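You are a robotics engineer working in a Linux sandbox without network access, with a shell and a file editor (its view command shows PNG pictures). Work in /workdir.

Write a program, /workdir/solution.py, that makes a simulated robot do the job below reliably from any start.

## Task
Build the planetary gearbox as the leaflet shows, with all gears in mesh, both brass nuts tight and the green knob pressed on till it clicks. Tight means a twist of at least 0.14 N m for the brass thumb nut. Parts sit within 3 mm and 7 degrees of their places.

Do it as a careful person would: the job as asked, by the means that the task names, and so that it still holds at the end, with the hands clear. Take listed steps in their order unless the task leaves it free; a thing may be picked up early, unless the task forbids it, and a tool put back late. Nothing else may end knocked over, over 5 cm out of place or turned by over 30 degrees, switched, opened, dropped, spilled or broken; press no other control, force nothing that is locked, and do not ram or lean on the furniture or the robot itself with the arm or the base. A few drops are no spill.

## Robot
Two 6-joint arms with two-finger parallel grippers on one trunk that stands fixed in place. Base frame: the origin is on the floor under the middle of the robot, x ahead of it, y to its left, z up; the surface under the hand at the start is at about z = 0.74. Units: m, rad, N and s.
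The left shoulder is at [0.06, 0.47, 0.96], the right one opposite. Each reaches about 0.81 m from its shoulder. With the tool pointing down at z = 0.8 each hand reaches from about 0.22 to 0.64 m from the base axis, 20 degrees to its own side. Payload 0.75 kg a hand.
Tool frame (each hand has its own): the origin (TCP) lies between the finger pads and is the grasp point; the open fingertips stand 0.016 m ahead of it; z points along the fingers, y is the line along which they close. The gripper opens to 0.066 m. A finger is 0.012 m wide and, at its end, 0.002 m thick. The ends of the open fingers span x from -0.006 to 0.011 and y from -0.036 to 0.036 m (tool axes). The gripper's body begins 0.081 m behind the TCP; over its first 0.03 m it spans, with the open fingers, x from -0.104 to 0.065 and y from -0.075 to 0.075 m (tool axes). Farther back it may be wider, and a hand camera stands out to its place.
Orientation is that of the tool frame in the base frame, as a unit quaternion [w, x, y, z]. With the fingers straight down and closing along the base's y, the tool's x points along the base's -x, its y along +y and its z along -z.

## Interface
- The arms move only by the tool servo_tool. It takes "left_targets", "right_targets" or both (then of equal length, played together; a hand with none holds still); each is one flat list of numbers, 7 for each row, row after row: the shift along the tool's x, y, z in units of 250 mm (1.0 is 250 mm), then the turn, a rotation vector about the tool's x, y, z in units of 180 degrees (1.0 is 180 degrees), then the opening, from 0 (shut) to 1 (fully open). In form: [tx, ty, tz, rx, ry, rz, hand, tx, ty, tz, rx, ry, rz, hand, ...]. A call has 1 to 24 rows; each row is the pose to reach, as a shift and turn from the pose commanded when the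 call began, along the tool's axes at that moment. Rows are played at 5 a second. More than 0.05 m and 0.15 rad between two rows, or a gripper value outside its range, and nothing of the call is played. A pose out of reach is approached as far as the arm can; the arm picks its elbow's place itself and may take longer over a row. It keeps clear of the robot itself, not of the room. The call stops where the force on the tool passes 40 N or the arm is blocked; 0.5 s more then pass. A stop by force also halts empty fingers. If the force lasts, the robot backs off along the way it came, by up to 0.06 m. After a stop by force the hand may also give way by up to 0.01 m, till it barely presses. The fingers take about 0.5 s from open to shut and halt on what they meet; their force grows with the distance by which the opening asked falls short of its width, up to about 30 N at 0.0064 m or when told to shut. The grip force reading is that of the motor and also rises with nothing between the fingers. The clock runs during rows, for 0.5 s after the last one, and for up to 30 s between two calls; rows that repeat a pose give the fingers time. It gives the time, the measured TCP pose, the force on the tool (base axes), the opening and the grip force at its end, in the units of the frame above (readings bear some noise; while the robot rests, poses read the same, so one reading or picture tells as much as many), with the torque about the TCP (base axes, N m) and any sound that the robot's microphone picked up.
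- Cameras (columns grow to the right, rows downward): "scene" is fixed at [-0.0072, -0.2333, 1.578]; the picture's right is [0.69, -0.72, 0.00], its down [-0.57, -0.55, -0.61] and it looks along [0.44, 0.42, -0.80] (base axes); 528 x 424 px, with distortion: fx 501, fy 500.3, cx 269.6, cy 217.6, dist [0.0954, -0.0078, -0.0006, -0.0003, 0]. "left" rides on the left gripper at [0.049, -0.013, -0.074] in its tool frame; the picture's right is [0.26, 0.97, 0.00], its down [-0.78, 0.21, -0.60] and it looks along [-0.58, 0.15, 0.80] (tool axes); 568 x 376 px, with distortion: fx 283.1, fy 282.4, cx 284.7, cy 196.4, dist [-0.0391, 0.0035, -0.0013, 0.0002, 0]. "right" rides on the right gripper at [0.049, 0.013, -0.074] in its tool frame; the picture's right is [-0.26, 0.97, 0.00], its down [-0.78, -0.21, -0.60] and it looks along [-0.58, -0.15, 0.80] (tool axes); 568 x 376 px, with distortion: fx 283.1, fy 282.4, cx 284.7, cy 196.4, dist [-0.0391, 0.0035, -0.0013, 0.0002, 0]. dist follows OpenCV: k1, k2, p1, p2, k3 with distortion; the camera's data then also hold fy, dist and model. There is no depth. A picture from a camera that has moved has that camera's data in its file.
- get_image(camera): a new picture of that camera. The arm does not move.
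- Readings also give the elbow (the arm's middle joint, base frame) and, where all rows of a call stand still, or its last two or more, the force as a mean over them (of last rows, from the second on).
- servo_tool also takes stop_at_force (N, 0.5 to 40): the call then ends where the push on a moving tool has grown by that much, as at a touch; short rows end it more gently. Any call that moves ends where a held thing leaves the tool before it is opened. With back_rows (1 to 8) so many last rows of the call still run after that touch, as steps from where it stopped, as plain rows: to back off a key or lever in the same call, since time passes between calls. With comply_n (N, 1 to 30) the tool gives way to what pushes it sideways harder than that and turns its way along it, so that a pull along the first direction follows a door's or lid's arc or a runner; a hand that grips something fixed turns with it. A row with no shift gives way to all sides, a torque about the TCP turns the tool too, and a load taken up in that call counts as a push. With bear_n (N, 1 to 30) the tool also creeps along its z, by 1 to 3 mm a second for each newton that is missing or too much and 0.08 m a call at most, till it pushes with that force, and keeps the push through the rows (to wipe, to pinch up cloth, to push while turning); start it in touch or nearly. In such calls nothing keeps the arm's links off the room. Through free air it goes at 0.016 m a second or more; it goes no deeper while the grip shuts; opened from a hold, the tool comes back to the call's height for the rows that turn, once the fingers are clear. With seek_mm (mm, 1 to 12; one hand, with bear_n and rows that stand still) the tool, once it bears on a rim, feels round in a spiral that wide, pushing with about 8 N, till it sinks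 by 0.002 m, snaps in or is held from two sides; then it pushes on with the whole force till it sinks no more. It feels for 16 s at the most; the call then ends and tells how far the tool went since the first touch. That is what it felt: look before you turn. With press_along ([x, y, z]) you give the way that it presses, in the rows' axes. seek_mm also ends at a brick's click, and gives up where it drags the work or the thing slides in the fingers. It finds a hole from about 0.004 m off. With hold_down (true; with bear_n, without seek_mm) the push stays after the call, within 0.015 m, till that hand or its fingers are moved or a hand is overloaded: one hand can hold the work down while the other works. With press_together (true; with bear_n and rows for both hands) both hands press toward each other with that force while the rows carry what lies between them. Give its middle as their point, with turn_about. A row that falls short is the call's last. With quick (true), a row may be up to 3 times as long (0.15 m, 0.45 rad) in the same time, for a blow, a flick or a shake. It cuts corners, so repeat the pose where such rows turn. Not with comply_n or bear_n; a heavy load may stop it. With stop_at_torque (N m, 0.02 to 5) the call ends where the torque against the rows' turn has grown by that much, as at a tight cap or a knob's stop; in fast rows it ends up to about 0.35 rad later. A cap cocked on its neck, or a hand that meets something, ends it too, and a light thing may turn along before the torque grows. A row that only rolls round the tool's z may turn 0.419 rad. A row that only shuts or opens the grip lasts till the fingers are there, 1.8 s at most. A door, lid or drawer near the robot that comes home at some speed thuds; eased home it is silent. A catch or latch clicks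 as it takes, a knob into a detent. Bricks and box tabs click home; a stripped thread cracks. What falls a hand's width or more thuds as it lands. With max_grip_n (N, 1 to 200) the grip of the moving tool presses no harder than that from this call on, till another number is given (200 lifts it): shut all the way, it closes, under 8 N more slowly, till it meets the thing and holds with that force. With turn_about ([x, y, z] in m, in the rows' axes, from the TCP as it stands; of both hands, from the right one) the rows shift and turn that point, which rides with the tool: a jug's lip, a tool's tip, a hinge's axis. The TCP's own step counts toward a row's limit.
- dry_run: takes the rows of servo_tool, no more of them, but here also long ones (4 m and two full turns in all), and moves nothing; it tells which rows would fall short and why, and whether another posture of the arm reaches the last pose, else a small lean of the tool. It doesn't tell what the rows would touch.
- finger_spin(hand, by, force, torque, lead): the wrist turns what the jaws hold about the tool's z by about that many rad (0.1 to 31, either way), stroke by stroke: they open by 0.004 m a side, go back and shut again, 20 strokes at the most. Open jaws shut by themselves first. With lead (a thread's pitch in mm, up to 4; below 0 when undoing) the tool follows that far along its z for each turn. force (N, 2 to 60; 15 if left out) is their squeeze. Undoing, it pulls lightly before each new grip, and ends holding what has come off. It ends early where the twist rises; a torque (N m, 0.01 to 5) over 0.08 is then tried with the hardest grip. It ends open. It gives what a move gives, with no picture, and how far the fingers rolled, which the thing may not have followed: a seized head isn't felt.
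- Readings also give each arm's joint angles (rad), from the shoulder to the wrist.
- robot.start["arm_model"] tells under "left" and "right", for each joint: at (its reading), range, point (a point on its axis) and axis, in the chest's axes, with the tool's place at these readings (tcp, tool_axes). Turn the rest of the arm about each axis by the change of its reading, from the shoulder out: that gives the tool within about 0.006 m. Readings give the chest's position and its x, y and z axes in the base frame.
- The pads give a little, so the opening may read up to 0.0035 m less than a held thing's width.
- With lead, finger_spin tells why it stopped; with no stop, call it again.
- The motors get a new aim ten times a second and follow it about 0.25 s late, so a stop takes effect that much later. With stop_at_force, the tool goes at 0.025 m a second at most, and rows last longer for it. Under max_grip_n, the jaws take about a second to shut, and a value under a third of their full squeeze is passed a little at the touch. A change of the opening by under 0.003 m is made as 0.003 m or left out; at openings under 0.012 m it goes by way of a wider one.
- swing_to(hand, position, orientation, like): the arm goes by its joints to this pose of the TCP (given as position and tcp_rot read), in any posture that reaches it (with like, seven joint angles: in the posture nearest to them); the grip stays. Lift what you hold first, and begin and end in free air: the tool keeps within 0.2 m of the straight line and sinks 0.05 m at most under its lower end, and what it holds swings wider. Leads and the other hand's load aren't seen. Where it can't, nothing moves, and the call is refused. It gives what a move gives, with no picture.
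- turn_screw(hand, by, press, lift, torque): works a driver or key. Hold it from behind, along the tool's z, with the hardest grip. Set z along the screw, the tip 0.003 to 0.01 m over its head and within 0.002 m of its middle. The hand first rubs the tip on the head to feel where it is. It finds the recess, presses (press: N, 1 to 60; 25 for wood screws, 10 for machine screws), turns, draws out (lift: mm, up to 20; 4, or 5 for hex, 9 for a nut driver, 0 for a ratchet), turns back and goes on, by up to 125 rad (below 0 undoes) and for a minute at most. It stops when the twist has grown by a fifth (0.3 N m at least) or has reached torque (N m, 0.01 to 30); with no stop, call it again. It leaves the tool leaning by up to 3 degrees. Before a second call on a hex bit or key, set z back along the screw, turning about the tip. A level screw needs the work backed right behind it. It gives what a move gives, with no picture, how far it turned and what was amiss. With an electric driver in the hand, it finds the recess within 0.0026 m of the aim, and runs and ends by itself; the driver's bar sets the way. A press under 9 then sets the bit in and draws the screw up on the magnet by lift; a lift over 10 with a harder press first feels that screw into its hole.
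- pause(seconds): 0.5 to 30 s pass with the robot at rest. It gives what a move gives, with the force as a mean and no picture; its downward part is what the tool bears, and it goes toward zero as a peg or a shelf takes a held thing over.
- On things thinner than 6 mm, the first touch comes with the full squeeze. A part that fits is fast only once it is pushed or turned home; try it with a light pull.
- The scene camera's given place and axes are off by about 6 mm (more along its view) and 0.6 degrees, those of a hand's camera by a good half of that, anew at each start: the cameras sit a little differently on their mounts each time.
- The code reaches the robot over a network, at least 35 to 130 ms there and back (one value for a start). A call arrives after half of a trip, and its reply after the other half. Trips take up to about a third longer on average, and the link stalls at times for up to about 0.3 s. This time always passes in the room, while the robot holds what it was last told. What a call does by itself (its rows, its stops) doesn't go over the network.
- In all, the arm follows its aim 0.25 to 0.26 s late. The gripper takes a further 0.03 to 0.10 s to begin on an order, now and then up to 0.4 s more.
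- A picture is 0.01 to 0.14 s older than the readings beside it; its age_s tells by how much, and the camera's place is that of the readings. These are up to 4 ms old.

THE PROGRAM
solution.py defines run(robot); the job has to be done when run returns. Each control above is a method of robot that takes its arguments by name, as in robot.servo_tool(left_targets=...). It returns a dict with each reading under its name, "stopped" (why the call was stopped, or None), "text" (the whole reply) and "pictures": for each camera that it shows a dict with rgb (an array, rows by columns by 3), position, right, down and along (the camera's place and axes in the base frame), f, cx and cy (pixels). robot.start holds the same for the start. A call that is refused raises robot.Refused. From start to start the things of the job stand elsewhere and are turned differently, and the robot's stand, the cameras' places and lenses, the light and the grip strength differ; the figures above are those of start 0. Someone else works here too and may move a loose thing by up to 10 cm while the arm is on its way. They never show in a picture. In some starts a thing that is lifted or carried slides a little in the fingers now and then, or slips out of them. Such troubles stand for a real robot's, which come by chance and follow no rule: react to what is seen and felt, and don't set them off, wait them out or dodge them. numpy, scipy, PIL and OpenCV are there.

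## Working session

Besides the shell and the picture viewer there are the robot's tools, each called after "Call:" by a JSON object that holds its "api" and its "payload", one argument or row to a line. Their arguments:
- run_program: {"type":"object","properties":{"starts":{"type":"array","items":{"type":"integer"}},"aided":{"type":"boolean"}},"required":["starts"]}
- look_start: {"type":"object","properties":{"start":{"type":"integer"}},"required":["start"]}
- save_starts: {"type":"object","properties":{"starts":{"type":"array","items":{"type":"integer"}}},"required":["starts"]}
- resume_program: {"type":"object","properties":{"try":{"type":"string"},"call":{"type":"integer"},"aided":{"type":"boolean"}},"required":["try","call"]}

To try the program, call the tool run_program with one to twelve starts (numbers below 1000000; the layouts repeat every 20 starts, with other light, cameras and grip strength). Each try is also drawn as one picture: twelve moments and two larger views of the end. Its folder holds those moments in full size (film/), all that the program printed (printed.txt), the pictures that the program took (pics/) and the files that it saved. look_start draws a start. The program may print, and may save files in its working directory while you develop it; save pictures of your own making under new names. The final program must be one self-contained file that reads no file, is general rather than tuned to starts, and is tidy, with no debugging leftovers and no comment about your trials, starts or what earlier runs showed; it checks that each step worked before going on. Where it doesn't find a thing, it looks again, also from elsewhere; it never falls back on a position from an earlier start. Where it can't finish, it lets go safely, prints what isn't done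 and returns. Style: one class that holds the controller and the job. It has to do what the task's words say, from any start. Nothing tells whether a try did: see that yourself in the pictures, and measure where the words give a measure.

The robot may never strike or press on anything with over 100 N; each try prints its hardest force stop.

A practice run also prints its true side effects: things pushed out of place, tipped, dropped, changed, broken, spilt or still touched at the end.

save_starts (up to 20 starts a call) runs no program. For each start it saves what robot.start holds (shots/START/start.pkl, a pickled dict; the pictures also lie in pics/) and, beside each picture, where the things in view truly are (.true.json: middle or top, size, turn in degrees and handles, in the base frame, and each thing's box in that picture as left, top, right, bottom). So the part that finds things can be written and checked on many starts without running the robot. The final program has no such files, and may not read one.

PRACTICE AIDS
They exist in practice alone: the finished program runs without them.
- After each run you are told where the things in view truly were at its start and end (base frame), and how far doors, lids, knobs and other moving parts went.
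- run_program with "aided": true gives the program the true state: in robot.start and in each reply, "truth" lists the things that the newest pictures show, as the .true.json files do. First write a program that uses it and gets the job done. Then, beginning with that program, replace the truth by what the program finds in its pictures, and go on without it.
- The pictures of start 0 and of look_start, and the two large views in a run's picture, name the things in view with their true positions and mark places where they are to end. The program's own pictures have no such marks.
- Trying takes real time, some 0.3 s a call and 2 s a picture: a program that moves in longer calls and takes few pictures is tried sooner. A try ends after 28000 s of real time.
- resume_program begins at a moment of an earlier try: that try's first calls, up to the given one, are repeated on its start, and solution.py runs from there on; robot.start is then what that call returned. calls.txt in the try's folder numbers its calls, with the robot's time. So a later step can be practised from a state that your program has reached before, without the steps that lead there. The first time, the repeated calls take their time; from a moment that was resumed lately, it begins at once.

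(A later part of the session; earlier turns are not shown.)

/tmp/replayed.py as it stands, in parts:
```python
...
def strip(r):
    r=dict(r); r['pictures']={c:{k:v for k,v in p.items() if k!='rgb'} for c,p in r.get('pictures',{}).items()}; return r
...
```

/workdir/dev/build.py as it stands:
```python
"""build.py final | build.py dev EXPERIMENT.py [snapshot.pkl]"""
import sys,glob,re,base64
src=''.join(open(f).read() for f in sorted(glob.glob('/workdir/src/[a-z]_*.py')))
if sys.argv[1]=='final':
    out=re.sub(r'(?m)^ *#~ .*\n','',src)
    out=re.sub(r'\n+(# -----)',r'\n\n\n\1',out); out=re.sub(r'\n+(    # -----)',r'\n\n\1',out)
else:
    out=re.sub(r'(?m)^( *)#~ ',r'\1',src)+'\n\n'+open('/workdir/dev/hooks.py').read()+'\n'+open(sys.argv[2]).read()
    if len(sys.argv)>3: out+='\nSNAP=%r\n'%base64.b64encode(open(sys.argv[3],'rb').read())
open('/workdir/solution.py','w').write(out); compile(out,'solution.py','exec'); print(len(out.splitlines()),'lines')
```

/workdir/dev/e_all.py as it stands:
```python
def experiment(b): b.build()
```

Call:
{"api": "run_program", "payload": {
  "starts": [207,201,318,15,305,317],
  "aided": true
}}

```text
start 207: the program ran to its end; ended at 123 s after 56 calls; force stops 0; side effects: none; picture: runs/047_start207/film.png
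truly, at the start (base frame, m): black ball bearing middle [0.535, 0.215, 0.756], turned -90.0 degrees; teal planet carrier middle [0.468, 0.399, 0.752], turned -138.0 degrees; steel planet axle middle [0.434, 0.071, 0.745], turned 142.0 degrees; orange planet gear middle [0.545, -0.05, 0.759], turned -90.0 degrees; steel planet axle middle [0.461, 0.279, 0.764], turned -37.0 degrees; orange planet gear middle [0.55, -0.161, 0.759], turned 156.0 degrees; steel planet axle middle [0.534, 0.173, 0.764], turned -5.0 degrees; orange planet gear middle [0.49, -0.114, 0.759], turned 42.0 degrees; grey ring gear middle [0.649, 0.236, 0.759], turned 11.0 degrees; yellow sun gear middle [0.598, -0.29, 0.763], turned 154.0 degrees; white gearbox cover middle [0.669, -0.147, 0.758], turned -58.0 degrees; brass thumb nut middle [0.459, -0.038, 0.758], turned -10.0 degrees; brass thumb nut middle [0.441, -0.076, 0.749], turned 91.0 degrees; green drive knob middle [0.473, -0.188, 0.759], turned -2.0 degrees; black gearbox housing middle [0.58, 0.07, 0.779], turned -90.0 degrees; gearbox kit board middle [0.58, 0.07, 0.75], turned -90.0 degrees
truly, at the end (base frame, m): black ball bearing middle [0.535, 0.215, 0.756], turned -90.0 degrees; teal planet carrier middle [0.468, 0.399, 0.752], turned -138.0 degrees; steel planet axle middle [0.434, 0.071, 0.745], turned 142.0 degrees; orange planet gear middle [0.545, -0.05, 0.759], turned -90.0 degrees; orange planet gear middle [0.55, -0.161, 0.759], turned 156.0 degrees; steel planet axle middle [0.534, 0.173, 0.764], turned -5.0 degrees; grey ring gear middle [0.649, 0.236, 0.759], turned 11.0 degrees; yellow sun gear middle [0.598, -0.29, 0.763], turned 154.0 degrees; white gearbox cover middle [0.669, -0.147, 0.758], turned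 -58.0 degrees; brass thumb nut middle [0.459, -0.038, 0.758], turned -10.0 degrees; brass thumb nut middle [0.441, -0.076, 0.749], turned 91.0 degrees
calls 56 cpu 32 MB 315

start 201: the program ran to its end; ended at 124 s after 56 calls; force stops 0; side effects: none; picture: runs/047_start201/film.png
truly, at the start (base frame, m): black ball bearing middle [0.539, 0.304, 0.744], turned -107.0 degrees; teal planet carrier middle [0.453, 0.267, 0.76], turned 88.0 degrees; steel planet axle middle [0.53, 0.09, 0.764], turned -21.0 degrees; orange planet gear middle [0.459, -0.164, 0.759], turned -11.0 degrees; steel planet axle middle [0.426, -0.009, 0.745], turned -88.0 degrees; orange planet gear middle [0.531, -0.195, 0.759], turned -70.0 degrees; steel planet axle middle [0.432, 0.041, 0.745], turned 91.0 degrees; orange planet gear middle [0.542, -0.273, 0.759], turned 85.0 degrees; grey ring gear middle [0.634, 0.188, 0.759], turned 83.0 degrees; yellow sun gear middle [0.507, -0.383, 0.763], turned -83.0 degrees; white gearbox cover middle [0.642, -0.225, 0.758], turned -90.0 degrees; brass thumb nut middle [0.411, -0.056, 0.746], turned 10.0 degrees; brass thumb nut middle [0.436, -0.247, 0.749], turned -2.0 degrees; green drive knob middle [0.434, -0.338, 0.753], turned 147.0 degrees; black gearbox housing middle [0.58, -0.03, 0.779], turned -90.0 degrees; gearbox kit board middle [0.58, -0.03, 0.75], turned -90.0 degrees
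truly, at the end (base frame, m): black ball bearing middle [0.539, 0.304, 0.744], turned -107.0 degrees; teal planet carrier middle [0.453, 0.267, 0.76], turned 88.0 degrees; steel planet axle middle [0.53, 0.09, 0.764], turned -21.0 degrees; orange planet gear middle [0.459, -0.164, 0.759], turned -11.0 degrees; steel planet axle middle [0.426, -0.009, 0.745], turned -88.0 degrees; orange planet gear middle [0.531, -0.195, 0.759], turned -70.0 degrees; steel planet axle middle [0.432, 0.041, 0.745], turned 91.0 degrees; orange planet gear middle [0.542, -0.273, 0.759], turned 85.0 degrees; grey ring gear middle [0.634, 0.188, 0.759], turned 83.0 degrees; yellow sun gear middle [0.507, -0.383, 0.763], turned -83.0 degrees; white gearbox cover middle [0.642, -0.225, 0.758], turned -90.0 degrees; brass thumb nut middle [0.411, -0.056, 0.746], turned 10.0 degrees; brass thumb nut middle [0.436, -0.247, 0.749], turned -2.0 degrees; green drive knob middle [0.434, -0.338, 0.753], turned 147.0 degrees
calls 56 cpu 34 MB 306

start 318: the program ran to its end; ended at 118 s after 55 calls; force stops 0; side effects: none; picture: runs/047_start318/film.png
truly, at the start (base frame, m): black ball bearing middle [0.373, 0.189, 0.756], turned 19.0 degrees; teal planet carrier middle [0.364, 0.352, 0.76], turned -44.0 degrees; steel planet axle middle [0.289, 0.276, 0.752], turned 178.0 degrees; orange planet gear middle [0.29, 0.089, 0.754], turned -49.0 degrees; steel planet axle middle [0.286, 0.166, 0.752], turned 41.0 degrees; orange planet gear middle [0.395, -0.105, 0.759], turned -90.0 degrees; steel planet axle middle [0.372, 0.26, 0.764], turned 118.0 degrees; orange planet gear middle [0.395, -0.16, 0.759], turned -90.0 degrees; grey ring gear middle [0.505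, 0.308, 0.759], turned -115.0 degrees; yellow sun gear middle [0.443, -0.243, 0.775], turned -40.0 degrees; white gearbox cover middle [0.492, -0.125, 0.758], turned -90.0 degrees; brass thumb nut middle [0.289, 0.021, 0.746], turned -170.0 degrees; brass thumb nut middle [0.28, -0.089, 0.746], turned -56.0 degrees; green drive knob middle [0.293, -0.212, 0.756], turned -63.0 degrees; black gearbox housing middle [0.43, 0.07, 0.779], turned -90.0 degrees; gearbox kit board middle [0.43, 0.07, 0.75], turned -90.0 degrees
truly, at the end (base frame, m): black ball bearing middle [0.373, 0.189, 0.756], turned 19.0 degrees; teal planet carrier middle [0.364, 0.352, 0.76], turned -44.0 degrees; steel planet axle middle [0.289, 0.276, 0.752], turned 178.0 degrees; orange planet gear middle [0.29, 0.089, 0.754], turned -49.0 degrees; steel planet axle middle [0.286, 0.166, 0.752], turned 41.0 degrees; orange planet gear middle [0.395, -0.105, 0.759], turned -90.0 degrees; steel planet axle middle [0.372, 0.26, 0.764], turned 118.0 degrees; orange planet gear middle [0.395, -0.16, 0.759], turned -90.0 degrees; grey ring gear middle [0.505, 0.308, 0.759], turned -115.0 degrees; yellow sun gear middle [0.443, -0.243, 0.775], turned -40.0 degrees; white gearbox cover middle [0.492, -0.125, 0.758], turned -90.0 degrees; brass thumb nut middle [0.289, 0.021, 0.746], turned -170.0 degrees; brass thumb nut middle [0.28, -0.089, 0.746], turned -56.0 degrees; green drive knob middle [0.293, -0.212, 0.756], turned -63.0 degrees; blue cloth middle [0.614, 0.515, 0.763], its own corners [[0.537, 0.539, 0.741], [0.544, 0.426, 0.747], [0.691, 0.549, 0.741], [0.598, 0.577, 0.758]], 21% lying open
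calls 55 cpu 34 MB 294

start 15: the program ran to its end; ended at 140 s after 64 calls; force stops 0; side effects: none; picture: runs/047_start15/film.png
truly, at the start (base frame, m): black ball bearing middle [0.502, 0.302, 0.756], turned 178.0 degrees; teal planet carrier middle [0.454, 0.425, 0.76], turned 127.0 degrees; steel planet axle middle [0.382, -0.002, 0.745], turned 91.0 degrees; orange planet gear middle [0.495, 0.0, 0.759], turned -90.0 degrees; steel planet axle middle [0.384, 0.253, 0.745], turned 91.0 degrees; orange planet gear middle [0.495, -0.055, 0.759], turned -90.0 degrees; steel planet axle middle [0.552, 0.216, 0.764], turned -134.0 degrees; orange planet gear middle [0.385, -0.186, 0.753], turned -50.0 degrees; grey ring gear middle [0.592, 0.315, 0.759], turned -90.0 degrees; yellow sun gear middle [0.611, -0.183, 0.775], turned -150.0 degrees; white gearbox cover middle [0.592, -0.075, 0.758], turned -90.0 degrees; brass thumb nut middle [0.432, -0.01, 0.758], turned -90.0 degrees; brass thumb nut middle [0.387, -0.06, 0.746], turned 105.0 degrees; green drive knob middle [0.451, -0.109, 0.759], turned 80.0 degrees; black gearbox housing middle [0.53, 0.12, 0.779], turned -90.0 degrees; gearbox kit board middle [0.53, 0.12, 0.75], turned -90.0 degrees
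truly, at the end (base frame, m): black ball bearing middle [0.502, 0.302, 0.756], turned 178.0 degrees; teal planet carrier middle [0.454, 0.425, 0.76], turned 127.0 degrees; steel planet axle middle [0.384, 0.253, 0.745], turned 91.0 degrees; steel planet axle middle [0.552, 0.216, 0.764], turned -134.0 degrees; orange planet gear middle [0.385, -0.186, 0.753], turned -50.0 degrees; grey ring gear middle [0.592, 0.315, 0.759], turned -90.0 degrees; yellow sun gear middle [0.611, -0.183, 0.775], turned -150.0 degrees; white gearbox cover middle [0.592, -0.075, 0.758], turned -90.0 degrees; green drive knob middle [0.451, -0.109, 0.759], turned 80.0 degrees
calls 64 cpu 38 MB 328

start 305: the program ran to its end; ended at 119 s after 56 calls; force stops 0; side effects: none; picture: runs/047_start305/film.png
truly, at the start (base frame, m): black ball bearing middle [0.55, 0.358, 0.756], turned -19.0 degrees; teal planet carrier middle [0.473, 0.386, 0.76], turned 11.0 degrees; steel planet axle middle [0.529, 0.312, 0.764], turned -135.0 degrees; orange planet gear middle [0.468, 0.193, 0.759], turned 90.0 degrees; steel planet axle middle [0.48, 0.244, 0.764], turned 34.0 degrees; orange planet gear middle [0.495, -0.105, 0.759], turned -90.0 degrees; steel planet axle middle [0.395, 0.139, 0.752], turned -123.0 degrees; orange planet gear middle [0.495, -0.16, 0.759], turned -90.0 degrees; grey ring gear middle [0.632, 0.265, 0.759], turned 177.0 degrees; yellow sun gear middle [0.412, -0.235, 0.775], turned 13.0 degrees; white gearbox cover middle [0.617, -0.134, 0.758], turned 151.0 degrees; brass thumb nut middle [0.361, 0.033, 0.746], turned -164.0 degrees; brass thumb nut middle [0.432, -0.115, 0.758], turned -90.0 degrees; green drive knob middle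 [0.423, -0.172, 0.759], turned 173.0 degrees; black gearbox housing middle [0.53, 0.07, 0.779], turned -90.0 degrees; gearbox kit board middle [0.53, 0.07, 0.75], turned -90.0 degrees
truly, at the end (base frame, m): black ball bearing middle [0.55, 0.358, 0.756], turned -19.0 degrees; teal planet carrier middle [0.473, 0.386, 0.76], turned 11.0 degrees; steel planet axle middle [0.529, 0.312, 0.764], turned -135.0 degrees; orange planet gear middle [0.468, 0.193, 0.759], turned 90.0 degrees; steel planet axle middle [0.48, 0.244, 0.764], turned 34.0 degrees; orange planet gear middle [0.495, -0.105, 0.759], turned -90.0 degrees; steel planet axle middle [0.395, 0.139, 0.752], turned -123.0 degrees; orange planet gear middle [0.495, -0.16, 0.759], turned -90.0 degrees; grey ring gear middle [0.632, 0.265, 0.759], turned 177.0 degrees; yellow sun gear middle [0.412, -0.235, 0.775], turned 13.0 degrees; white gearbox cover middle [0.617, -0.134, 0.758], turned 151.0 degrees; brass thumb nut middle [0.361, 0.033, 0.746], turned -164.0 degrees; brass thumb nut middle [0.432, -0.115, 0.758], turned -90.0 degrees; green drive knob middle [0.423, -0.172, 0.759], turned 173.0 degrees
calls 56 cpu 29 MB 311

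start 317: the program ran to its end; ended at 151 s after 74 calls; force stops 0; side effects: none; picture: runs/047_start317/film.png
truly, at the start (base frame, m): black ball bearing middle [0.327, 0.431, 0.744], turned 128.0 degrees; teal planet carrier middle [0.362, 0.334, 0.76], turned -54.0 degrees; steel planet axle middle [0.447, 0.23, 0.764], turned 96.0 degrees; orange planet gear middle [0.43, 0.0, 0.759], turned -165.0 degrees; steel planet axle middle [0.336, 0.067, 0.752], turned -80.0 degrees; orange planet gear middle [0.445, -0.055, 0.759], turned -90.0 degrees; steel planet axle middle [0.457, 0.267, 0.764], turned -115.0 degrees; orange planet gear middle [0.331, -0.05, 0.747], turned -119.0 degrees; grey ring gear middle [0.541, 0.388, 0.759], turned 97.0 degrees; yellow sun gear middle [0.414, -0.195, 0.775], turned -78.0 degrees; white gearbox cover middle [0.542, -0.075, 0.758], turned -90.0 degrees; brass thumb nut middle [0.375, 0.017, 0.758], turned -156.0 degrees; brass thumb nut middle [0.371, -0.121, 0.758], turned -15.0 degrees; green drive knob middle [0.333, -0.176, 0.747], turned 158.0 degrees; black gearbox housing middle [0.48, 0.12, 0.779], turned -90.0 degrees; gearbox kit board middle [0.48, 0.12, 0.75], turned -90.0 degrees
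truly, at the end (base frame, m): black ball bearing middle [0.327, 0.431, 0.744], turned 128.0 degrees; teal planet carrier middle [0.362, 0.334, 0.76], turned -54.0 degrees; steel planet axle middle [0.447, 0.23, 0.764], turned 96.0 degrees; orange planet gear middle [0.43, 0.0, 0.759], turned -165.0 degrees; steel planet axle middle [0.336, 0.067, 0.752], turned -80.0 degrees; orange planet gear middle [0.445, -0.055, 0.759], turned -90.0 degrees; steel planet axle middle [0.457, 0.267, 0.764], turned -115.0 degrees; orange planet gear middle [0.331, -0.05, 0.747], turned -119.0 degrees; grey ring gear middle [0.541, 0.388, 0.759], turned 97.0 degrees; yellow sun gear middle [0.414, -0.195, 0.775], turned -78.0 degrees; white gearbox cover middle [0.542, -0.075, 0.758], turned -90.0 degrees; brass thumb nut middle [0.375, 0.017, 0.758], turned -156.0 degrees; brass thumb nut middle [0.371, -0.121, 0.758], turned -15.0 degrees; green drive knob middle [0.333, -0.176, 0.747], turned 158.0 degrees
calls 74 cpu 37 MB 296
```

```bash
cd /workdir; for d in runs/047*; do echo "== $d"; grep -h "FORCED\|board\|orient\|STOP\|real score" $d/said.txt | cut -c1-110; grep -h STOCK $d/said.txt | python -c "
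import sys,re,numpy as np
for l in sys.stdin:
    m=re.search(r'err \[(.*?)\]',l)
    if not m or np.abs(np.array(m.group(1).split(),float)).max()>3 or 'axle' in l: print(l.strip()[:120])"; done; grep -h "axle" runs/047_start201/said.txt | cut -c1-150 | head -12
```

```text
== runs/047_start15
[3] board [517.37  93.25 759.56] -0.00 0.64
[13] orient right [0.66, 0.66, 0.51, 0.24, 0.65, 0.65] [ 2.65 26.92 -9.75  3.61  3.8  -5.46] [1.26 1.18 1.12]
[39] orient left [0.7, 0.7, 0.7, 0.7, 0.7, 0.7] [ 6.18 20.88  3.16 -1.37 -1.64 -1.12] [1.14 1.1  1.04]
[62] STOCK carrier 0.63 err [13.1  2.3  0.5] true [-76. 305.   8.] tilt 0/0
[62] STOCK axle 0.61 err [0.6 0.4 0. ] true [22. 96. 12.] tilt 0/0
[62] STOCK axle 0.37 err [3.7 0.4 3.6] true [-146.  133.   -7.] tilt 95/90
[62] STOCK axle 0.14 none
[62] STOCK planet 0.45 err [-110.  -131.7   -5.5] true [ -35. -175.    7.] tilt 23/0
== runs/047_start201
[3] board [579.35 -39.25 750.33] -0.01 0.62
[13] orient right [0.59, 0.59, 0.59, 0.59, 0.6, 0.6] [-4.27 10.24 -5.08  3.96  2.11 -2.9 ] [1.05 1.17 1.3 ]
[39] orient left [0.6, 0.6, 0.6, 0.6, 0.6, 0.6] [13.51  4.47 -0.26  1.63  0.08 -0.49] [0.93 1.02 1.12]
[53] STOCK carrier 0.58 err [12.1  6.5  0.5] true [-127.  297.    8.] tilt 0/0
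[53] STOCK axle 0.60 err [-0.4  0.2  0. ] true [-50. 120.  12.] tilt 0/0
[53] STOCK axle 0.51 err [0.1 0.3 0. ] true [-154.   21.   -7.] tilt 90/90
[53] STOCK axle 0.41 err [-0.1  0.6  0. ] true [-148.   71.   -7.] tilt 90/90
== runs/047_start207
[3] board [587.18  86.23 746.44] 0.01 0.59
[13] orient right [0.74, 0.74, 0.74, 0.73, 0.74, 0.74] [-19.21  -5.06  -4.55   2.4   -2.78   0.57] [0.98 1.01 
[39] orient left [0.71, 0.71, 0.71, 0.71, 0.71, 0.71] [-7.26 -9.4  -5.63  1.75 -1.02  0.57] [1.   1.05 1.07]
[53] STOCK carrier 0.63 err [-2.1 12.5 -4. ] true [-112.  329.    0.] tilt 19/19
[53] STOCK axle 0.60 err [-0.3 -0.1  0. ] true [-46. 103.  12.] tilt 0/0
[53] STOCK axle 0.55 err [-0.2  0.3  0. ] true [-119.  209.   12.] tilt 0/0
[53] STOCK axle 0.40 err [-0.1 -0.3  0. ] true [-146.    1.   -7.] tilt 90/89
[53] STOCK knob 0.73
== runs/047_start305
[3] board [542.64  68.5  761.23] -0.00 0.64
[13] orient right [0.73, 0.74, 0.73, 0.73, 0.73, 0.73] [  8.48 -16.32   1.16  -0.89  -1.29   3.18] [1.06 1.07 
[39] orient left [0.74, 0.74, 0.74, 0.74, 0.74, 0.74] [  2.21 -16.03   2.29  -2.04   1.59  -2.33] [0.82 0.87 0
[53] STOCK carrier 0.65 err [ 8.1 -9.4  0.5] true [-57. 316.   8.] tilt 0/0
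[53] STOCK axle 0.61 err [-0.  -0.1  0. ] true [-50. 174.  12.] tilt 0/0
[53] STOCK axle 0.60 err [-0.1 -0.  -0. ] true [ -1. 242.  12.] tilt 0/0
[53] STOCK axle 0.47 err [ 0.2 -0.4  0. ] true [-135.   69.    0.] tilt 0/0
== runs/047_start317
[0] FORCED RELOOK
[3] real score 0.63
[3] board [485.77 118.76 731.7 ] -0.01 0.00
[6] real score 0.63
[6] board [485.76 118.74 731.71] -0.01 0.00
[9] real score 0.63
[9] board [485.71 118.72 731.79] -0.01 0.63
[20] orient right [0.66, 0.66, 0.66, 0.67, 0.66, 0.66] [  6.79 -12.66  -0.34  -0.4    2.28   1.96] [1.14 1.02 
[22] orient right [0.67, 0.67, 0.67, 0.67, 0.67, 0.67] [10.22 -9.77  1.62 -1.67  1.63  1.5 ] [1.04 0.93 0.88]
[24] orient right [0.68, 0.68, 0.68, 0.68, 0.68, 0.68] [  8.72 -10.8   -0.74  -1.14   1.84   1.73] [1.01 0.9  
[26] orient right [0.66, 0.67, 0.67, 0.67, 0.67, 0.67] [  9.75 -10.47   1.14  -1.68   1.77   1.54] [1.1  0.97 
[52] orient left [0.7, 0.7, 0.7, 0.7, 0.7, 0.7] [ 6.21  6.6  -2.37  2.18  2.43  0.56] [1.03 1.03 1.03]
[54] orient left [0.69, 0.69, 0.69, 0.69, 0.69, 0.69] [ 8.08  4.41 -4.01  2.66  1.67  0.34] [1.   0.99 0.99]
[72] STOCK axle 0.64 err [-0.1 -0.2 -0. ] true [-33. 110.  12.] tilt 0/0
[72] STOCK axle 0.64 err [-0.1  0.2  0. ] true [-23. 147.  12.] tilt 0/0
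[72] STOCK axle 0.50 err [-0.6 -0.   0. ] true [-144.  -53.    0.] tilt 0/0
== runs/047_start318
[3] board [416.81  64.17 742.99] 0.01 0.61
[13] orient right [0.7, 0.7, 0.7, 0.7, 0.7, 0.7] [ 1.93 19.14 -4.17  3.12 -0.77 -0.81] [0.8  0.82 0.84]
[39] orient left [0.66, 0.66, 0.66, 0.66, 0.66, 0.66] [-10.77  13.88   2.07  -0.66  -1.6    3.37] [0.78 0.83 0
[53] STOCK axle 0.55 err [-0.3 -0.2  0. ] true [-58. 190.  12.] tilt 0/0
[53] STOCK axle 0.41 err [-0.1 -0.5  0. ] true [-141.  206.    0.] tilt 0/0
[53] STOCK axle 0.41 err [-0.5 -0.2  0. ] true [-144.   96.    0.] tilt 0/0
[53] found axle 0.60 err [-0.4  0.2  0. ] true [-50. 120.  12.] tilt 0/0
[53] found axle 0.51 err [0.1 0.3 0. ] true [-154.   21.   -7.] tilt 90/90
[53] found axle 0.41 err [-0.1  0.6  0. ] true [-148.   71.   -7.] tilt 90/90
[53] STOCK axle 0.60 err [-0.4  0.2  0. ] true [-50. 120.  12.] tilt 0/0
[53] STOCK axle 0.51 err [0.1 0.3 0. ] true [-154.   21.   -7.] tilt 90/90
[53] STOCK axle 0.41 err [-0.1  0.6  0. ] true [-148.   71.   -7.] tilt 90/90
```

```bash
cd /workdir; cp -r src /tmp/src_048; python dev/build.py dev dev/e_all.py
```

```text
2507 lines
```

Call:
{"api": "run_program", "payload": {
  "starts": [201,15,207,309,310,316,302,306],
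  "aided": true
}}

```text
start 201: the program ran to its end; ended at 2862 s after 1638 calls; force stops 1, the hardest at 40 N; side effects: none; picture: runs/048_start201/film.png
truly, at the start (base frame, m): black ball bearing middle [0.539, 0.304, 0.744], turned -107.0 degrees; teal planet carrier middle [0.453, 0.267, 0.76], turned 88.0 degrees; steel planet axle middle [0.53, 0.09, 0.764], turned -21.0 degrees; orange planet gear middle [0.459, -0.164, 0.759], turned -11.0 degrees; steel planet axle middle [0.426, -0.009, 0.745], turned -88.0 degrees; orange planet gear middle [0.531, -0.195, 0.759], turned -70.0 degrees; steel planet axle middle [0.432, 0.041, 0.745], turned 91.0 degrees; orange planet gear middle [0.542, -0.273, 0.759], turned 85.0 degrees; grey ring gear middle [0.634, 0.188, 0.759], turned 83.0 degrees; yellow sun gear middle [0.507, -0.383, 0.763], turned -83.0 degrees; white gearbox cover middle [0.642, -0.225, 0.758], turned -90.0 degrees; brass thumb nut middle [0.411, -0.056, 0.746], turned 10.0 degrees; brass thumb nut middle [0.436, -0.247, 0.749], turned -2.0 degrees; green drive knob middle [0.434, -0.338, 0.753], turned 147.0 degrees; black gearbox housing middle [0.58, -0.03, 0.779], turned -90.0 degrees; gearbox kit board middle [0.58, -0.03, 0.75], turned -90.0 degrees
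truly, at the end (base frame, m): teal planet carrier middle [0.582, -0.036, 0.767], turned -175.0 degrees; steel planet axle middle [0.554, -0.016, 0.78], turned 23.0 degrees; orange planet gear middle [0.61, -0.009, 0.783], turned 67.0 degrees; steel planet axle middle [0.584, -0.058, 0.78], turned 77.0 degrees; orange planet gear middle [0.554, -0.016, 0.783], turned -24.0 degrees; steel planet axle middle [0.577, -0.004, 0.763], turned 82.0 degrees; orange planet gear middle [0.583, -0.058, 0.783], turned 38.0 degrees; grey ring gear middle [0.581, -0.029, 0.794], turned 90.0 degrees; yellow sun gear middle [0.507, -0.383, 0.763], turned -83.0 degrees; white gearbox cover middle [0.643, -0.224, 0.758], turned -90.0 degrees; brass thumb nut middle [0.436, -0.247, 0.749], turned -2.0 degrees; green drive knob middle [0.427, -0.338, 0.747], turned 150.0 degrees
Trying again: the bearing slipped out of the fingers.
Trying again: the bearing does not go in.
Trying again: the planet is not seen in its place.
Trying again: the ring is not seen in its place.
Trying again: the ring is not seen in its place.
Trying again: the ring is not seen in its place.
Trying again: the ring is not seen in its place.
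Trying again: the ring is not seen in its place.
Trying again: the ring is not seen in its place.
Giving up: the ring is not seen in its place.
Not done: ring, sun, cover, nut, nut, knob.
calls 1638 cpu 511 MB 925

start 15: the program ran to its end; ended at 3108 s after 1570 calls; force stops 0; side effects: none; picture: runs/048_start15/film.png
truly, at the start (base frame, m): black ball bearing middle [0.502, 0.302, 0.756], turned 178.0 degrees; teal planet carrier middle [0.454, 0.425, 0.76], turned 127.0 degrees; steel planet axle middle [0.382, -0.002, 0.745], turned 91.0 degrees; orange planet gear middle [0.495, 0.0, 0.759], turned -90.0 degrees; steel planet axle middle [0.384, 0.253, 0.745], turned 91.0 degrees; orange planet gear middle [0.495, -0.055, 0.759], turned -90.0 degrees; steel planet axle middle [0.552, 0.216, 0.764], turned -134.0 degrees; orange planet gear middle [0.385, -0.186, 0.753], turned -50.0 degrees; grey ring gear middle [0.592, 0.315, 0.759], turned -90.0 degrees; yellow sun gear middle [0.611, -0.183, 0.775], turned -150.0 degrees; white gearbox cover middle [0.592, -0.075, 0.758], turned -90.0 degrees; brass thumb nut middle [0.432, -0.01, 0.758], turned -90.0 degrees; brass thumb nut middle [0.387, -0.06, 0.746], turned 105.0 degrees; green drive knob middle [0.451, -0.109, 0.759], turned 80.0 degrees; black gearbox housing middle [0.53, 0.12, 0.779], turned -90.0 degrees; gearbox kit board middle [0.53, 0.12, 0.75], turned -90.0 degrees
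truly, at the end (base frame, m): teal planet carrier middle [0.531, 0.127, 0.767], turned 5.0 degrees; steel planet axle middle [0.507, 0.102, 0.78], turned -47.0 degrees; orange planet gear middle [0.507, 0.102, 0.783], turned -27.0 degrees; steel planet axle middle [0.528, 0.149, 0.78], turned 18.0 degrees; orange planet gear middle [0.528, 0.149, 0.783], turned -28.0 degrees; steel planet axle middle [0.559, 0.107, 0.78], turned 120.0 degrees; orange planet gear middle [0.559, 0.107, 0.783], turned -148.0 degrees; grey ring gear middle [0.531, 0.119, 0.783], turned -90.0 degrees; yellow sun gear middle [0.531, 0.119, 0.792], turned -125.0 degrees; white gearbox cover middle [0.531, 0.119, 0.796], turned -90.0 degrees; brass thumb nut middle [0.531, 0.057, 0.805], turned -136.0 degrees; brass thumb nut middle [0.531, 0.181, 0.805], turned -46.0 degrees; green drive knob middle [0.531, 0.119, 0.812], turned 44.0 degrees
Trying again: the axle is nowhere to be seen.
Trying again: the axle is nowhere to be seen.
The gearbox is built.
calls 1570 cpu 323 MB 774

start 207: the program ran to its end; ended at 3336 s after 1759 calls; force stops 2, the hardest at 40 N; side effects: none; picture: runs/048_start207/film.png
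truly, at the start (base frame, m): black ball bearing middle [0.535, 0.215, 0.756], turned -90.0 degrees; teal planet carrier middle [0.468, 0.399, 0.752], turned -138.0 degrees; steel planet axle middle [0.434, 0.071, 0.745], turned 142.0 degrees; orange planet gear middle [0.545, -0.05, 0.759], turned -90.0 degrees; steel planet axle middle [0.461, 0.279, 0.764], turned -37.0 degrees; orange planet gear middle [0.55, -0.161, 0.759], turned 156.0 degrees; steel planet axle middle [0.534, 0.173, 0.764], turned -5.0 degrees; orange planet gear middle [0.49, -0.114, 0.759], turned 42.0 degrees; grey ring gear middle [0.649, 0.236, 0.759], turned 11.0 degrees; yellow sun gear middle [0.598, -0.29, 0.763], turned 154.0 degrees; white gearbox cover middle [0.669, -0.147, 0.758], turned -58.0 degrees; brass thumb nut middle [0.459, -0.038, 0.758], turned -10.0 degrees; brass thumb nut middle [0.441, -0.076, 0.749], turned 91.0 degrees; green drive knob middle [0.473, -0.188, 0.759], turned -2.0 degrees; black gearbox housing middle [0.58, 0.07, 0.779], turned -90.0 degrees; gearbox kit board middle [0.58, 0.07, 0.75], turned -90.0 degrees
truly, at the end (base frame, m): teal planet carrier middle [0.575, 0.072, 0.767], turned 70.0 degrees; orange planet gear middle [0.604, 0.089, 0.783], turned -126.0 degrees; steel planet axle middle [0.605, 0.088, 0.78], turned 114.0 degrees; orange planet gear middle [0.554, 0.08, 0.783], turned 144.0 degrees; steel planet axle middle [0.554, 0.08, 0.78], turned 67.0 degrees; orange planet gear middle [0.587, 0.04, 0.783], turned 144.0 degrees; grey ring gear middle [0.581, 0.07, 0.783], turned 90.0 degrees; yellow sun gear middle [0.582, 0.069, 0.792], turned -79.0 degrees; white gearbox cover middle [0.581, 0.07, 0.796], turned -90.0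 degrees; brass thumb nut middle [0.581, 0.131, 0.805], turned 45.0 degrees; brass thumb nut middle [0.581, 0.007, 0.805], turned -109.0 degrees; green drive knob middle [0.582, 0.069, 0.812], turned -138.0 degrees
Trying again: the fingers did not close on the axle as planned.
The gearbox is built.
calls 1759 cpu 284 MB 531

start 309: the program ran to its end; ended at 2077 s after 1192 calls; force stops 0; side effects: none; picture: runs/048_start309/film.png
truly, at the start (base frame, m): black ball bearing middle [0.366, 0.331, 0.756], turned 91.0 degrees; teal planet carrier middle [0.375, 0.258, 0.762], turned -33.0 degrees; steel planet axle middle [0.451, 0.309, 0.764], turned -76.0 degrees; orange planet gear middle [0.395, -0.1, 0.759], turned -90.0 degrees; steel planet axle middle [0.277, 0.212, 0.745], turned -111.0 degrees; orange planet gear middle [0.375, -0.203, 0.759], turned -45.0 degrees; steel planet axle middle [0.29, 0.321, 0.752], turned -127.0 degrees; orange planet gear middle [0.276, -0.134, 0.747], turned -105.0 degrees; grey ring gear middle [0.492, 0.215, 0.759], turned -90.0 degrees; yellow sun gear middle [0.323, -0.359, 0.757], turned 2.0 degrees; white gearbox cover middle [0.52, -0.224, 0.758], turned 63.0 degrees; brass thumb nut middle [0.308, -0.089, 0.758], turned -176.0 degrees; brass thumb nut middle [0.288, -0.241, 0.746], turned 116.0 degrees; green drive knob middle [0.321, -0.196, 0.759], turned 85.0 degrees; black gearbox housing middle [0.43, 0.02, 0.779], turned -90.0 degrees; gearbox kit board middle [0.43, 0.02, 0.75], turned -90.0 degrees
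truly, at the end (base frame, m): orange planet gear middle [0.4, 0.014, 0.783], turned -156.0 degrees; grey ring gear middle [0.43, 0.019, 0.783], turned -90.0 degrees; yellow sun gear middle [0.43, 0.02, 0.792], turned -140.0 degrees; white gearbox cover middle [0.43, 0.019, 0.796], turned 90.0 degrees; brass thumb nut middle [0.43, -0.042, 0.805], turned 165.0 degrees; brass thumb nut middle [0.43, 0.082, 0.805], turned -13.0 degrees; green drive knob middle [0.43, 0.02, 0.812], turned -3.0 degrees; blue cloth middle [0.614, 0.465, 0.763], its own corners [[0.537, 0.488, 0.741], [0.544, 0.376, 0.747], [0.691, 0.499, 0.741], [0.598, 0.526, 0.758]], 21% lying open
The gearbox is built.
calls 1192 cpu 171 MB 517

start 310: the program ran to its end; ended at 2418 s after 1293 calls; force stops 0; side effects: none; picture: runs/048_start310/film.png
truly, at the start (base frame, m): black ball bearing middle [0.448, 0.33, 0.756], turned 97.0 degrees; teal planet carrier middle [0.333, 0.267, 0.749], turned 74.0 degrees; steel planet axle middle [0.338, -0.055, 0.752], turned -138.0 degrees; orange planet gear middle [0.445, -0.1, 0.759], turned -90.0 degrees; steel planet axle middle [0.308, 0.003, 0.745], turned 91.0 degrees; orange planet gear middle [0.445, -0.155, 0.759], turned -90.0 degrees; steel planet axle middle [0.354, -0.114, 0.764], turned -26.0 degrees; orange planet gear middle [0.445, -0.21, 0.759], turned -90.0 degrees; grey ring gear middle [0.534, 0.281, 0.759], turned 89.0 degrees; yellow sun gear middle [0.47, -0.336, 0.763], turned -155.0 degrees; white gearbox cover middle [0.542, -0.175, 0.758], turned -90.0 degrees; brass thumb nut middle [0.326, 0.141, 0.746], turned 32.0 degrees; brass thumb nut middle [0.385, -0.13, 0.758], turned 71.0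 degrees; green drive knob middle [0.332, -0.181, 0.747], turned 83.0 degrees; black gearbox housing middle [0.48, 0.02, 0.779], turned -90.0 degrees; gearbox kit board middle [0.48, 0.02, 0.75], turned -90.0 degrees
truly, at the end (base frame, m): teal planet carrier middle [0.488, 0.018, 0.767], turned -118.0 degrees; orange planet gear middle [0.48, 0.052, 0.783], turned -141.0 degrees; orange planet gear middle [0.456, 0.006, 0.783], turned 161.0 degrees; orange planet gear middle [0.507, 0.008, 0.783], turned -141.0 degrees; grey ring gear middle [0.481, 0.021, 0.783], turned 90.0 degrees; yellow sun gear middle [0.481, 0.022, 0.792], turned 130.0 degrees; white gearbox cover middle [0.481, 0.021, 0.796], turned -90.0 degrees; brass thumb nut middle [0.481, 0.083, 0.805], turned -125.0 degrees; brass thumb nut middle [0.48, -0.041, 0.805], turned -72.0 degrees; green drive knob middle [0.481, 0.022, 0.812], turned -25.0 degrees
Trying again: the cover slipped out of the fingers.
The gearbox is built.
calls 1293 cpu 226 MB 521

start 316: the program ran to its end; ended at 2088 s after 1099 calls; force stops 0; side effects: none; picture: runs/048_start316/film.png
truly, at the start (base frame, m): black ball bearing middle [0.39, 0.408, 0.744], turned 14.0 degrees; teal planet carrier middle [0.337, 0.323, 0.762], turned -113.0 degrees; steel planet axle middle [0.256, -0.03, 0.745], turned 86.0 degrees; orange planet gear middle [0.292, 0.079, 0.755], turned 130.0 degrees; steel planet axle middle [0.362, 0.226, 0.764], turned -98.0 degrees; orange planet gear middle [0.288, -0.165, 0.754], turned 97.0 degrees; steel planet axle middle [0.411, 0.315, 0.764], turned 111.0 degrees; orange planet gear middle [0.35, -0.115, 0.759], turned 105.0 degrees; grey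 ring gear middle [0.492, 0.265, 0.759], turned -90.0 degrees; yellow sun gear middle [0.357, -0.232, 0.775], turned 176.0 degrees; white gearbox cover middle [0.518, -0.195, 0.758], turned 15.0 degrees; brass thumb nut middle [0.332, -0.06, 0.758], turned -90.0 degrees; brass thumb nut middle [0.399, -0.081, 0.758], turned -46.0 degrees; green drive knob middle [0.284, -0.252, 0.747], turned -54.0 degrees; black gearbox housing middle [0.43, 0.07, 0.779], turned -90.0 degrees; gearbox kit board middle [0.43, 0.07, 0.75], turned -90.0 degrees
truly, at the end (base frame, m): teal planet carrier middle [0.436, 0.075, 0.767], turned -49.0 degrees; orange planet gear middle [0.453, 0.09, 0.783], turned -7.0 degrees; steel planet axle middle [0.453, 0.089, 0.78], turned -123.0 degrees; orange planet gear middle [0.402, 0.08, 0.783], turned -36.0 degrees; steel planet axle middle [0.402, 0.08, 0.78], turned 135.0 degrees; grey ring gear middle [0.43, 0.07, 0.783], turned 90.0 degrees; yellow sun gear middle [0.431, 0.07, 0.792], turned 103.0 degrees; white gearbox cover middle [0.43, 0.07, 0.796], turned 90.0 degrees; brass thumb nut middle [0.43, 0.008, 0.805], turned -102.0 degrees; brass thumb nut middle [0.43, 0.132, 0.805], turned 176.0 degrees; blue cloth middle [0.614, 0.515, 0.763], its own corners [[0.537, 0.538, 0.741], [0.544, 0.426, 0.747], [0.691, 0.549, 0.741], [0.598, 0.576, 0.758]], 21% lying open
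The gearbox is built.
calls 1099 cpu 183 MB 550

start 302: the program ran to its end; ended at 2192 s after 1196 calls; force stops 0; side effects: none; picture: runs/048_start302/film.png
truly, at the start (base frame, m): black ball bearing middle [0.39, 0.182, 0.756], turned 21.0 degrees; teal planet carrier middle [0.286, 0.288, 0.75], turned 98.0 degrees; steel planet axle middle [0.278, 0.216, 0.745], turned -79.0 degrees; orange planet gear middle [0.294, 0.056, 0.756], turned 142.0 degrees; steel planet axle middle [0.395, 0.217, 0.764], turned 73.0 degrees; orange planet gear middle [0.395, -0.105, 0.759], turned -90.0 degrees; steel planet axle middle [0.441, 0.218, 0.764], turned -116.0 degrees; orange planet gear middle [0.395, -0.16, 0.759], turned -90.0 degrees; grey ring gear middle [0.484, 0.319, 0.759], turned -25.0 degrees; yellow sun gear middle [0.383, -0.32, 0.753], turned 171.0 degrees; white gearbox cover middle [0.513, -0.151, 0.758], turned -16.0 degrees; brass thumb nut middle [0.461, -0.043, 0.758], turned -172.0 degrees; brass thumb nut middle [0.281, -0.153, 0.746], turned -102.0 degrees; green drive knob middle [0.348, -0.211, 0.759], turned 179.0 degrees; black gearbox housing middle [0.43, 0.07, 0.779], turned -90.0 degrees; gearbox kit board middle [0.43, 0.07, 0.75], turned -90.0 degrees
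truly, at the end (base frame, m): teal planet carrier middle [0.431, 0.078, 0.767], turned 0.0 degrees; orange planet gear middle [0.431, 0.1, 0.783], turned -136.0 degrees; orange planet gear middle [0.457, 0.055, 0.783], turned -137.0 degrees; steel planet axle middle [0.405, 0.055, 0.78], turned 50.0 degrees; orange planet gear middle [0.405, 0.055, 0.783], turned 14.0 degrees; grey ring gear middle [0.431, 0.07, 0.783], turned 90.0 degrees; yellow sun gear middle [0.431, 0.07, 0.792], turned 31.0 degrees; white gearbox cover middle [0.431, 0.07, 0.796], turned 90.0 degrees; brass thumb nut middle [0.431, 0.132, 0.805], turned 101.0 degrees; brass thumb nut middle [0.43, 0.008, 0.805], turned 141.0 degrees; green drive knob middle [0.431, 0.07, 0.812], turned -74.0 degrees; blue cloth middle [0.614, 0.515, 0.763], its own corners [[0.537, 0.539, 0.741], [0.544, 0.426, 0.747], [0.691, 0.549, 0.741], [0.598, 0.577, 0.758]], 21% lying open
The gearbox is built.
calls 1196 cpu 198 MB 529

start 306: the program ran to its end; ended at 2569 s after 1396 calls; force stops 0; side effects: none; picture: runs/048_start306/film.png
truly, at the start (base frame, m): black ball bearing middle [0.596, 0.426, 0.756], turned 56.0 degrees; teal planet carrier middle [0.454, 0.246, 0.76], turned -174.0 degrees; steel planet axle middle [0.405, 0.375, 0.745], turned 87.0 degrees; orange planet gear middle [0.537, 0.01, 0.759], turned -169.0 degrees; steel planet axle middle [0.563, 0.226, 0.764], turned -117.0 degrees; orange planet gear middle [0.545, -0.055, 0.759], turned -90.0 degrees; steel planet axle middle [0.439, 0.084, 0.752], turned 101.0 degrees; orange planet gear middle [0.525, -0.129, 0.759], turned -126.0 degrees; grey ring gear middle [0.642, 0.315, 0.759], turned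 -90.0 degrees; yellow sun gear middle [0.473, -0.191, 0.775], turned -82.0 degrees; white gearbox cover middle [0.642, -0.075, 0.758], turned -90.0 degrees; brass thumb nut middle [0.477, 0.004, 0.758], turned 83.0 degrees; brass thumb nut middle [0.436, -0.143, 0.746], turned 87.0 degrees; green drive knob middle [0.433, -0.086, 0.753], turned -123.0 degrees; black gearbox housing middle [0.58, 0.12, 0.779], turned -90.0 degrees; gearbox kit board middle [0.58, 0.12, 0.75], turned -90.0 degrees
truly, at the end (base frame, m): teal planet carrier middle [0.577, 0.126, 0.767], turned 33.0 degrees; steel planet axle middle [0.567, 0.093, 0.78], turned -143.0 degrees; orange planet gear middle [0.564, 0.145, 0.783], turned -112.0 degrees; steel planet axle middle [0.564, 0.144, 0.78], turned -117.0 degrees; orange planet gear middle [0.567, 0.093, 0.783], turned -143.0 degrees; steel planet axle middle [0.611, 0.121, 0.78], turned -3.0 degrees; orange planet gear middle [0.61, 0.121, 0.783], turned -23.0 degrees; grey ring gear middle [0.581, 0.12, 0.783], turned -90.0 degrees; yellow sun gear middle [0.581, 0.12, 0.792], turned 75.0 degrees; white gearbox cover middle [0.581, 0.12, 0.796], turned -90.0 degrees; brass thumb nut middle [0.58, 0.057, 0.805], turned 5.0 degrees; brass thumb nut middle [0.581, 0.181, 0.805], turned -94.0 degrees; green drive knob middle [0.581, 0.12, 0.812], turned -64.0 degrees
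The gearbox is built.
calls 1396 cpu 225 MB 518
```

```bash
cd /workdir; grep -n "TROUBLE\|SNAP\|STOP\|MISSED\|==\|left " runs/048_start201/said.txt | cut -c1-150 | sed -n 1,75p
```

```text
5:[39] orient left [0.62, 0.62, 0.62, 0.62, 0.62, 0.62] [13.83  3.94 -0.24  1.56  0.1  -0.52] [0.93 1.02 1.12]
20:[53] SNAP found
22:[57] == bearing left 20.00 4.44 False [ 0.11 -0.5   5.09]
32:[69] STOP left stopped in row 6 (left hand): the held thing left the tool; the commanded pose is now the  [-0.18  0.69  1.55 -0.48  0.83 -1.64] []
33:[69] TROUBLE the bearing slipped out of the fingers 
34:[69] SNAP trouble
36:[88] == bearing left 15.00 4.44 False [0.02 0.39 5.05]
54:[114] == bearing right 35.00 1.72 True [0.04 3.6  6.58]
67:[127] SNAP held bearing
179:[242] TROUBLE the bearing does not go in 
180:[242] SNAP trouble
191:[266] == bearing right -29.98 2.83 True [0.74 0.15 5.2 ]
215:[298] == bearing right -35.00 2.87 True [3.59 0.33 6.58]
228:[310] SNAP held bearing
248:[330] SNAP in bearing
250:[334]   left 0.29 0.14 2.14 err [-0.3  0.3  0.1] true [ 0.  0. 10.] tilt 2/0
251:[334] SNAP bearing
253:[341] == carrier left 35.00 2.10 True [16.57  0.    9.95]
267:[355] SNAP held carrier
291:[381] SNAP in carrier
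293:[385]   left 0.63 -0.07 1.06 err [ 6.2 11.4  0.4] true [ 1. -8. 15.] tilt 1/0
294:[385] SNAP carrier
296:[390] == axle left 35.00 0.73 True [-0.22 -1.42 14.95]
309:[404] SNAP held axle
331:[426] SNAP in axle
333:[430]   left 0.30 -1.47 1.74 err [-0.9  0.6 -1.7] true [-25.  14.  28.] tilt 1/0
334:[430] SNAP axle
336:[435] == axle left -40.00 5.15 False [ 0.  0. 17.]
358:[496] == axle right 30.00 0.44 True [ 0.06  1.25 14.83]
381:[520] SNAP held axle
395:[537] SNAP in axle
397:[541]   left 0.52 -2.43 2.76 err [ 0.4  0.7 -2.4] true [  0. -31.  28.] tilt 3/0
398:[541] SNAP axle
400:[546] == axle left -40.03 6.10 False [ 0.  0. 17.]
425:[604] == axle right 40.00 1.36 True [ 1.6   0.14 15.08]
437:[615] SNAP held axle
497:[677] SNAP in axle
499:[681]   left 0.80 5.21 2.82 err [ 29.8 -10.2  22.4] true [-2. 24. 11.] tilt 3/90
500:[681] SNAP axle
502:[685] == planet right 30.00 0.56 True [ 0.62 -1.08  5.83]
515:[698] SNAP held planet
537:[720] SNAP in planet
541:[725]   left 1.23 2.61 0.64 err [ 0.2 -0.   2.6] true [-24.  17.  31.] tilt 1/0
542:[725] SNAP planet
544:[729] == planet right 40.00 0.95 True [-0.8   1.39  6.08]
557:[743] SNAP held planet
579:[765] SNAP in planet
593:[780]   left 1.11 -0.04 1.21 err [ 0.3 -0.2 -0.1] true [  1. -30.  31.] tilt 1/0
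594:[780] SNAP planet
596:[784] == planet right 40.00 2.57 True [ 1.39 -0.8   6.08]
608:[796] SNAP held planet
632:[822] SNAP in planet
650:[841]   left 3.97 0.44 2.21 err [-0.4  0.3  0.5] true [31. 14. 31.] tilt 2/0
651:[841] SNAP planet
678:[876]   left 2.81 0.53 0.35 err [ 0.2 -0.5  0.8] true [-27.  12.  31.] tilt 0/0
710:[915]   left 5.36 0.80 1.37 err [-1.1 -0.8  0.8] true [31. 14. 31.] tilt 1/0
712:[920]   left 5.91 -0.17 0.51 err [-0.2 -0.5 -0.1] true [31. 14. 31.] tilt 0/0
713:[920] TROUBLE the planet is not seen in its place 
714:[920] SNAP trouble
716:[931]   left 5.60 -0.20 0.55 err [-0.2 -0.5 -0.2] true [31. 14. 31.] tilt 1/0
717:[931] == planet right -44.39 6.20 True [0.88 1.53 6.23]
729:[943] SNAP held planet
765:[975] SNAP in planet
791:[994]   left 1.92 1.09 0.91 err [-1.6 -0.1  0.9] true [28. 18. 31.] tilt 1/0
792:[994] SNAP planet
811:[1022]   left 0.56 -0.22 1.04 err [-0.4  0.3 -0.1] true [  3. -30.  31.] tilt 1/0
814:[1033] == ring left -40.00 3.95 True [38.97 29.25  5.08]
828:[1046] SNAP held ring
862:[1081] STOP left stopped in row 3 (left hand): the force on the tool passed its limit at 40 N (the readings [-0.79  1.11  0.73 -0.25  0.64  0.38] 
899:[1118] SNAP in ring
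901:[1122]   left 0.25 10.85 4.90 err [0.1 0.  0.8] true [-1.  1. 41.] tilt 5/5
903:[1129]   left 0.16 10.46 4.80 err [ 0.5 -0.4  0.4] true [-1.  1. 41.] tilt 5/5
904:[1129] TROUBLE the ring is not seen in its place 
905:[1129] SNAP trouble
908:[1146]   left 0.24 10.49 4.83 err [ 0.3 -0.7  0.4] true [-1.  1. 41.] tilt 5/5
```

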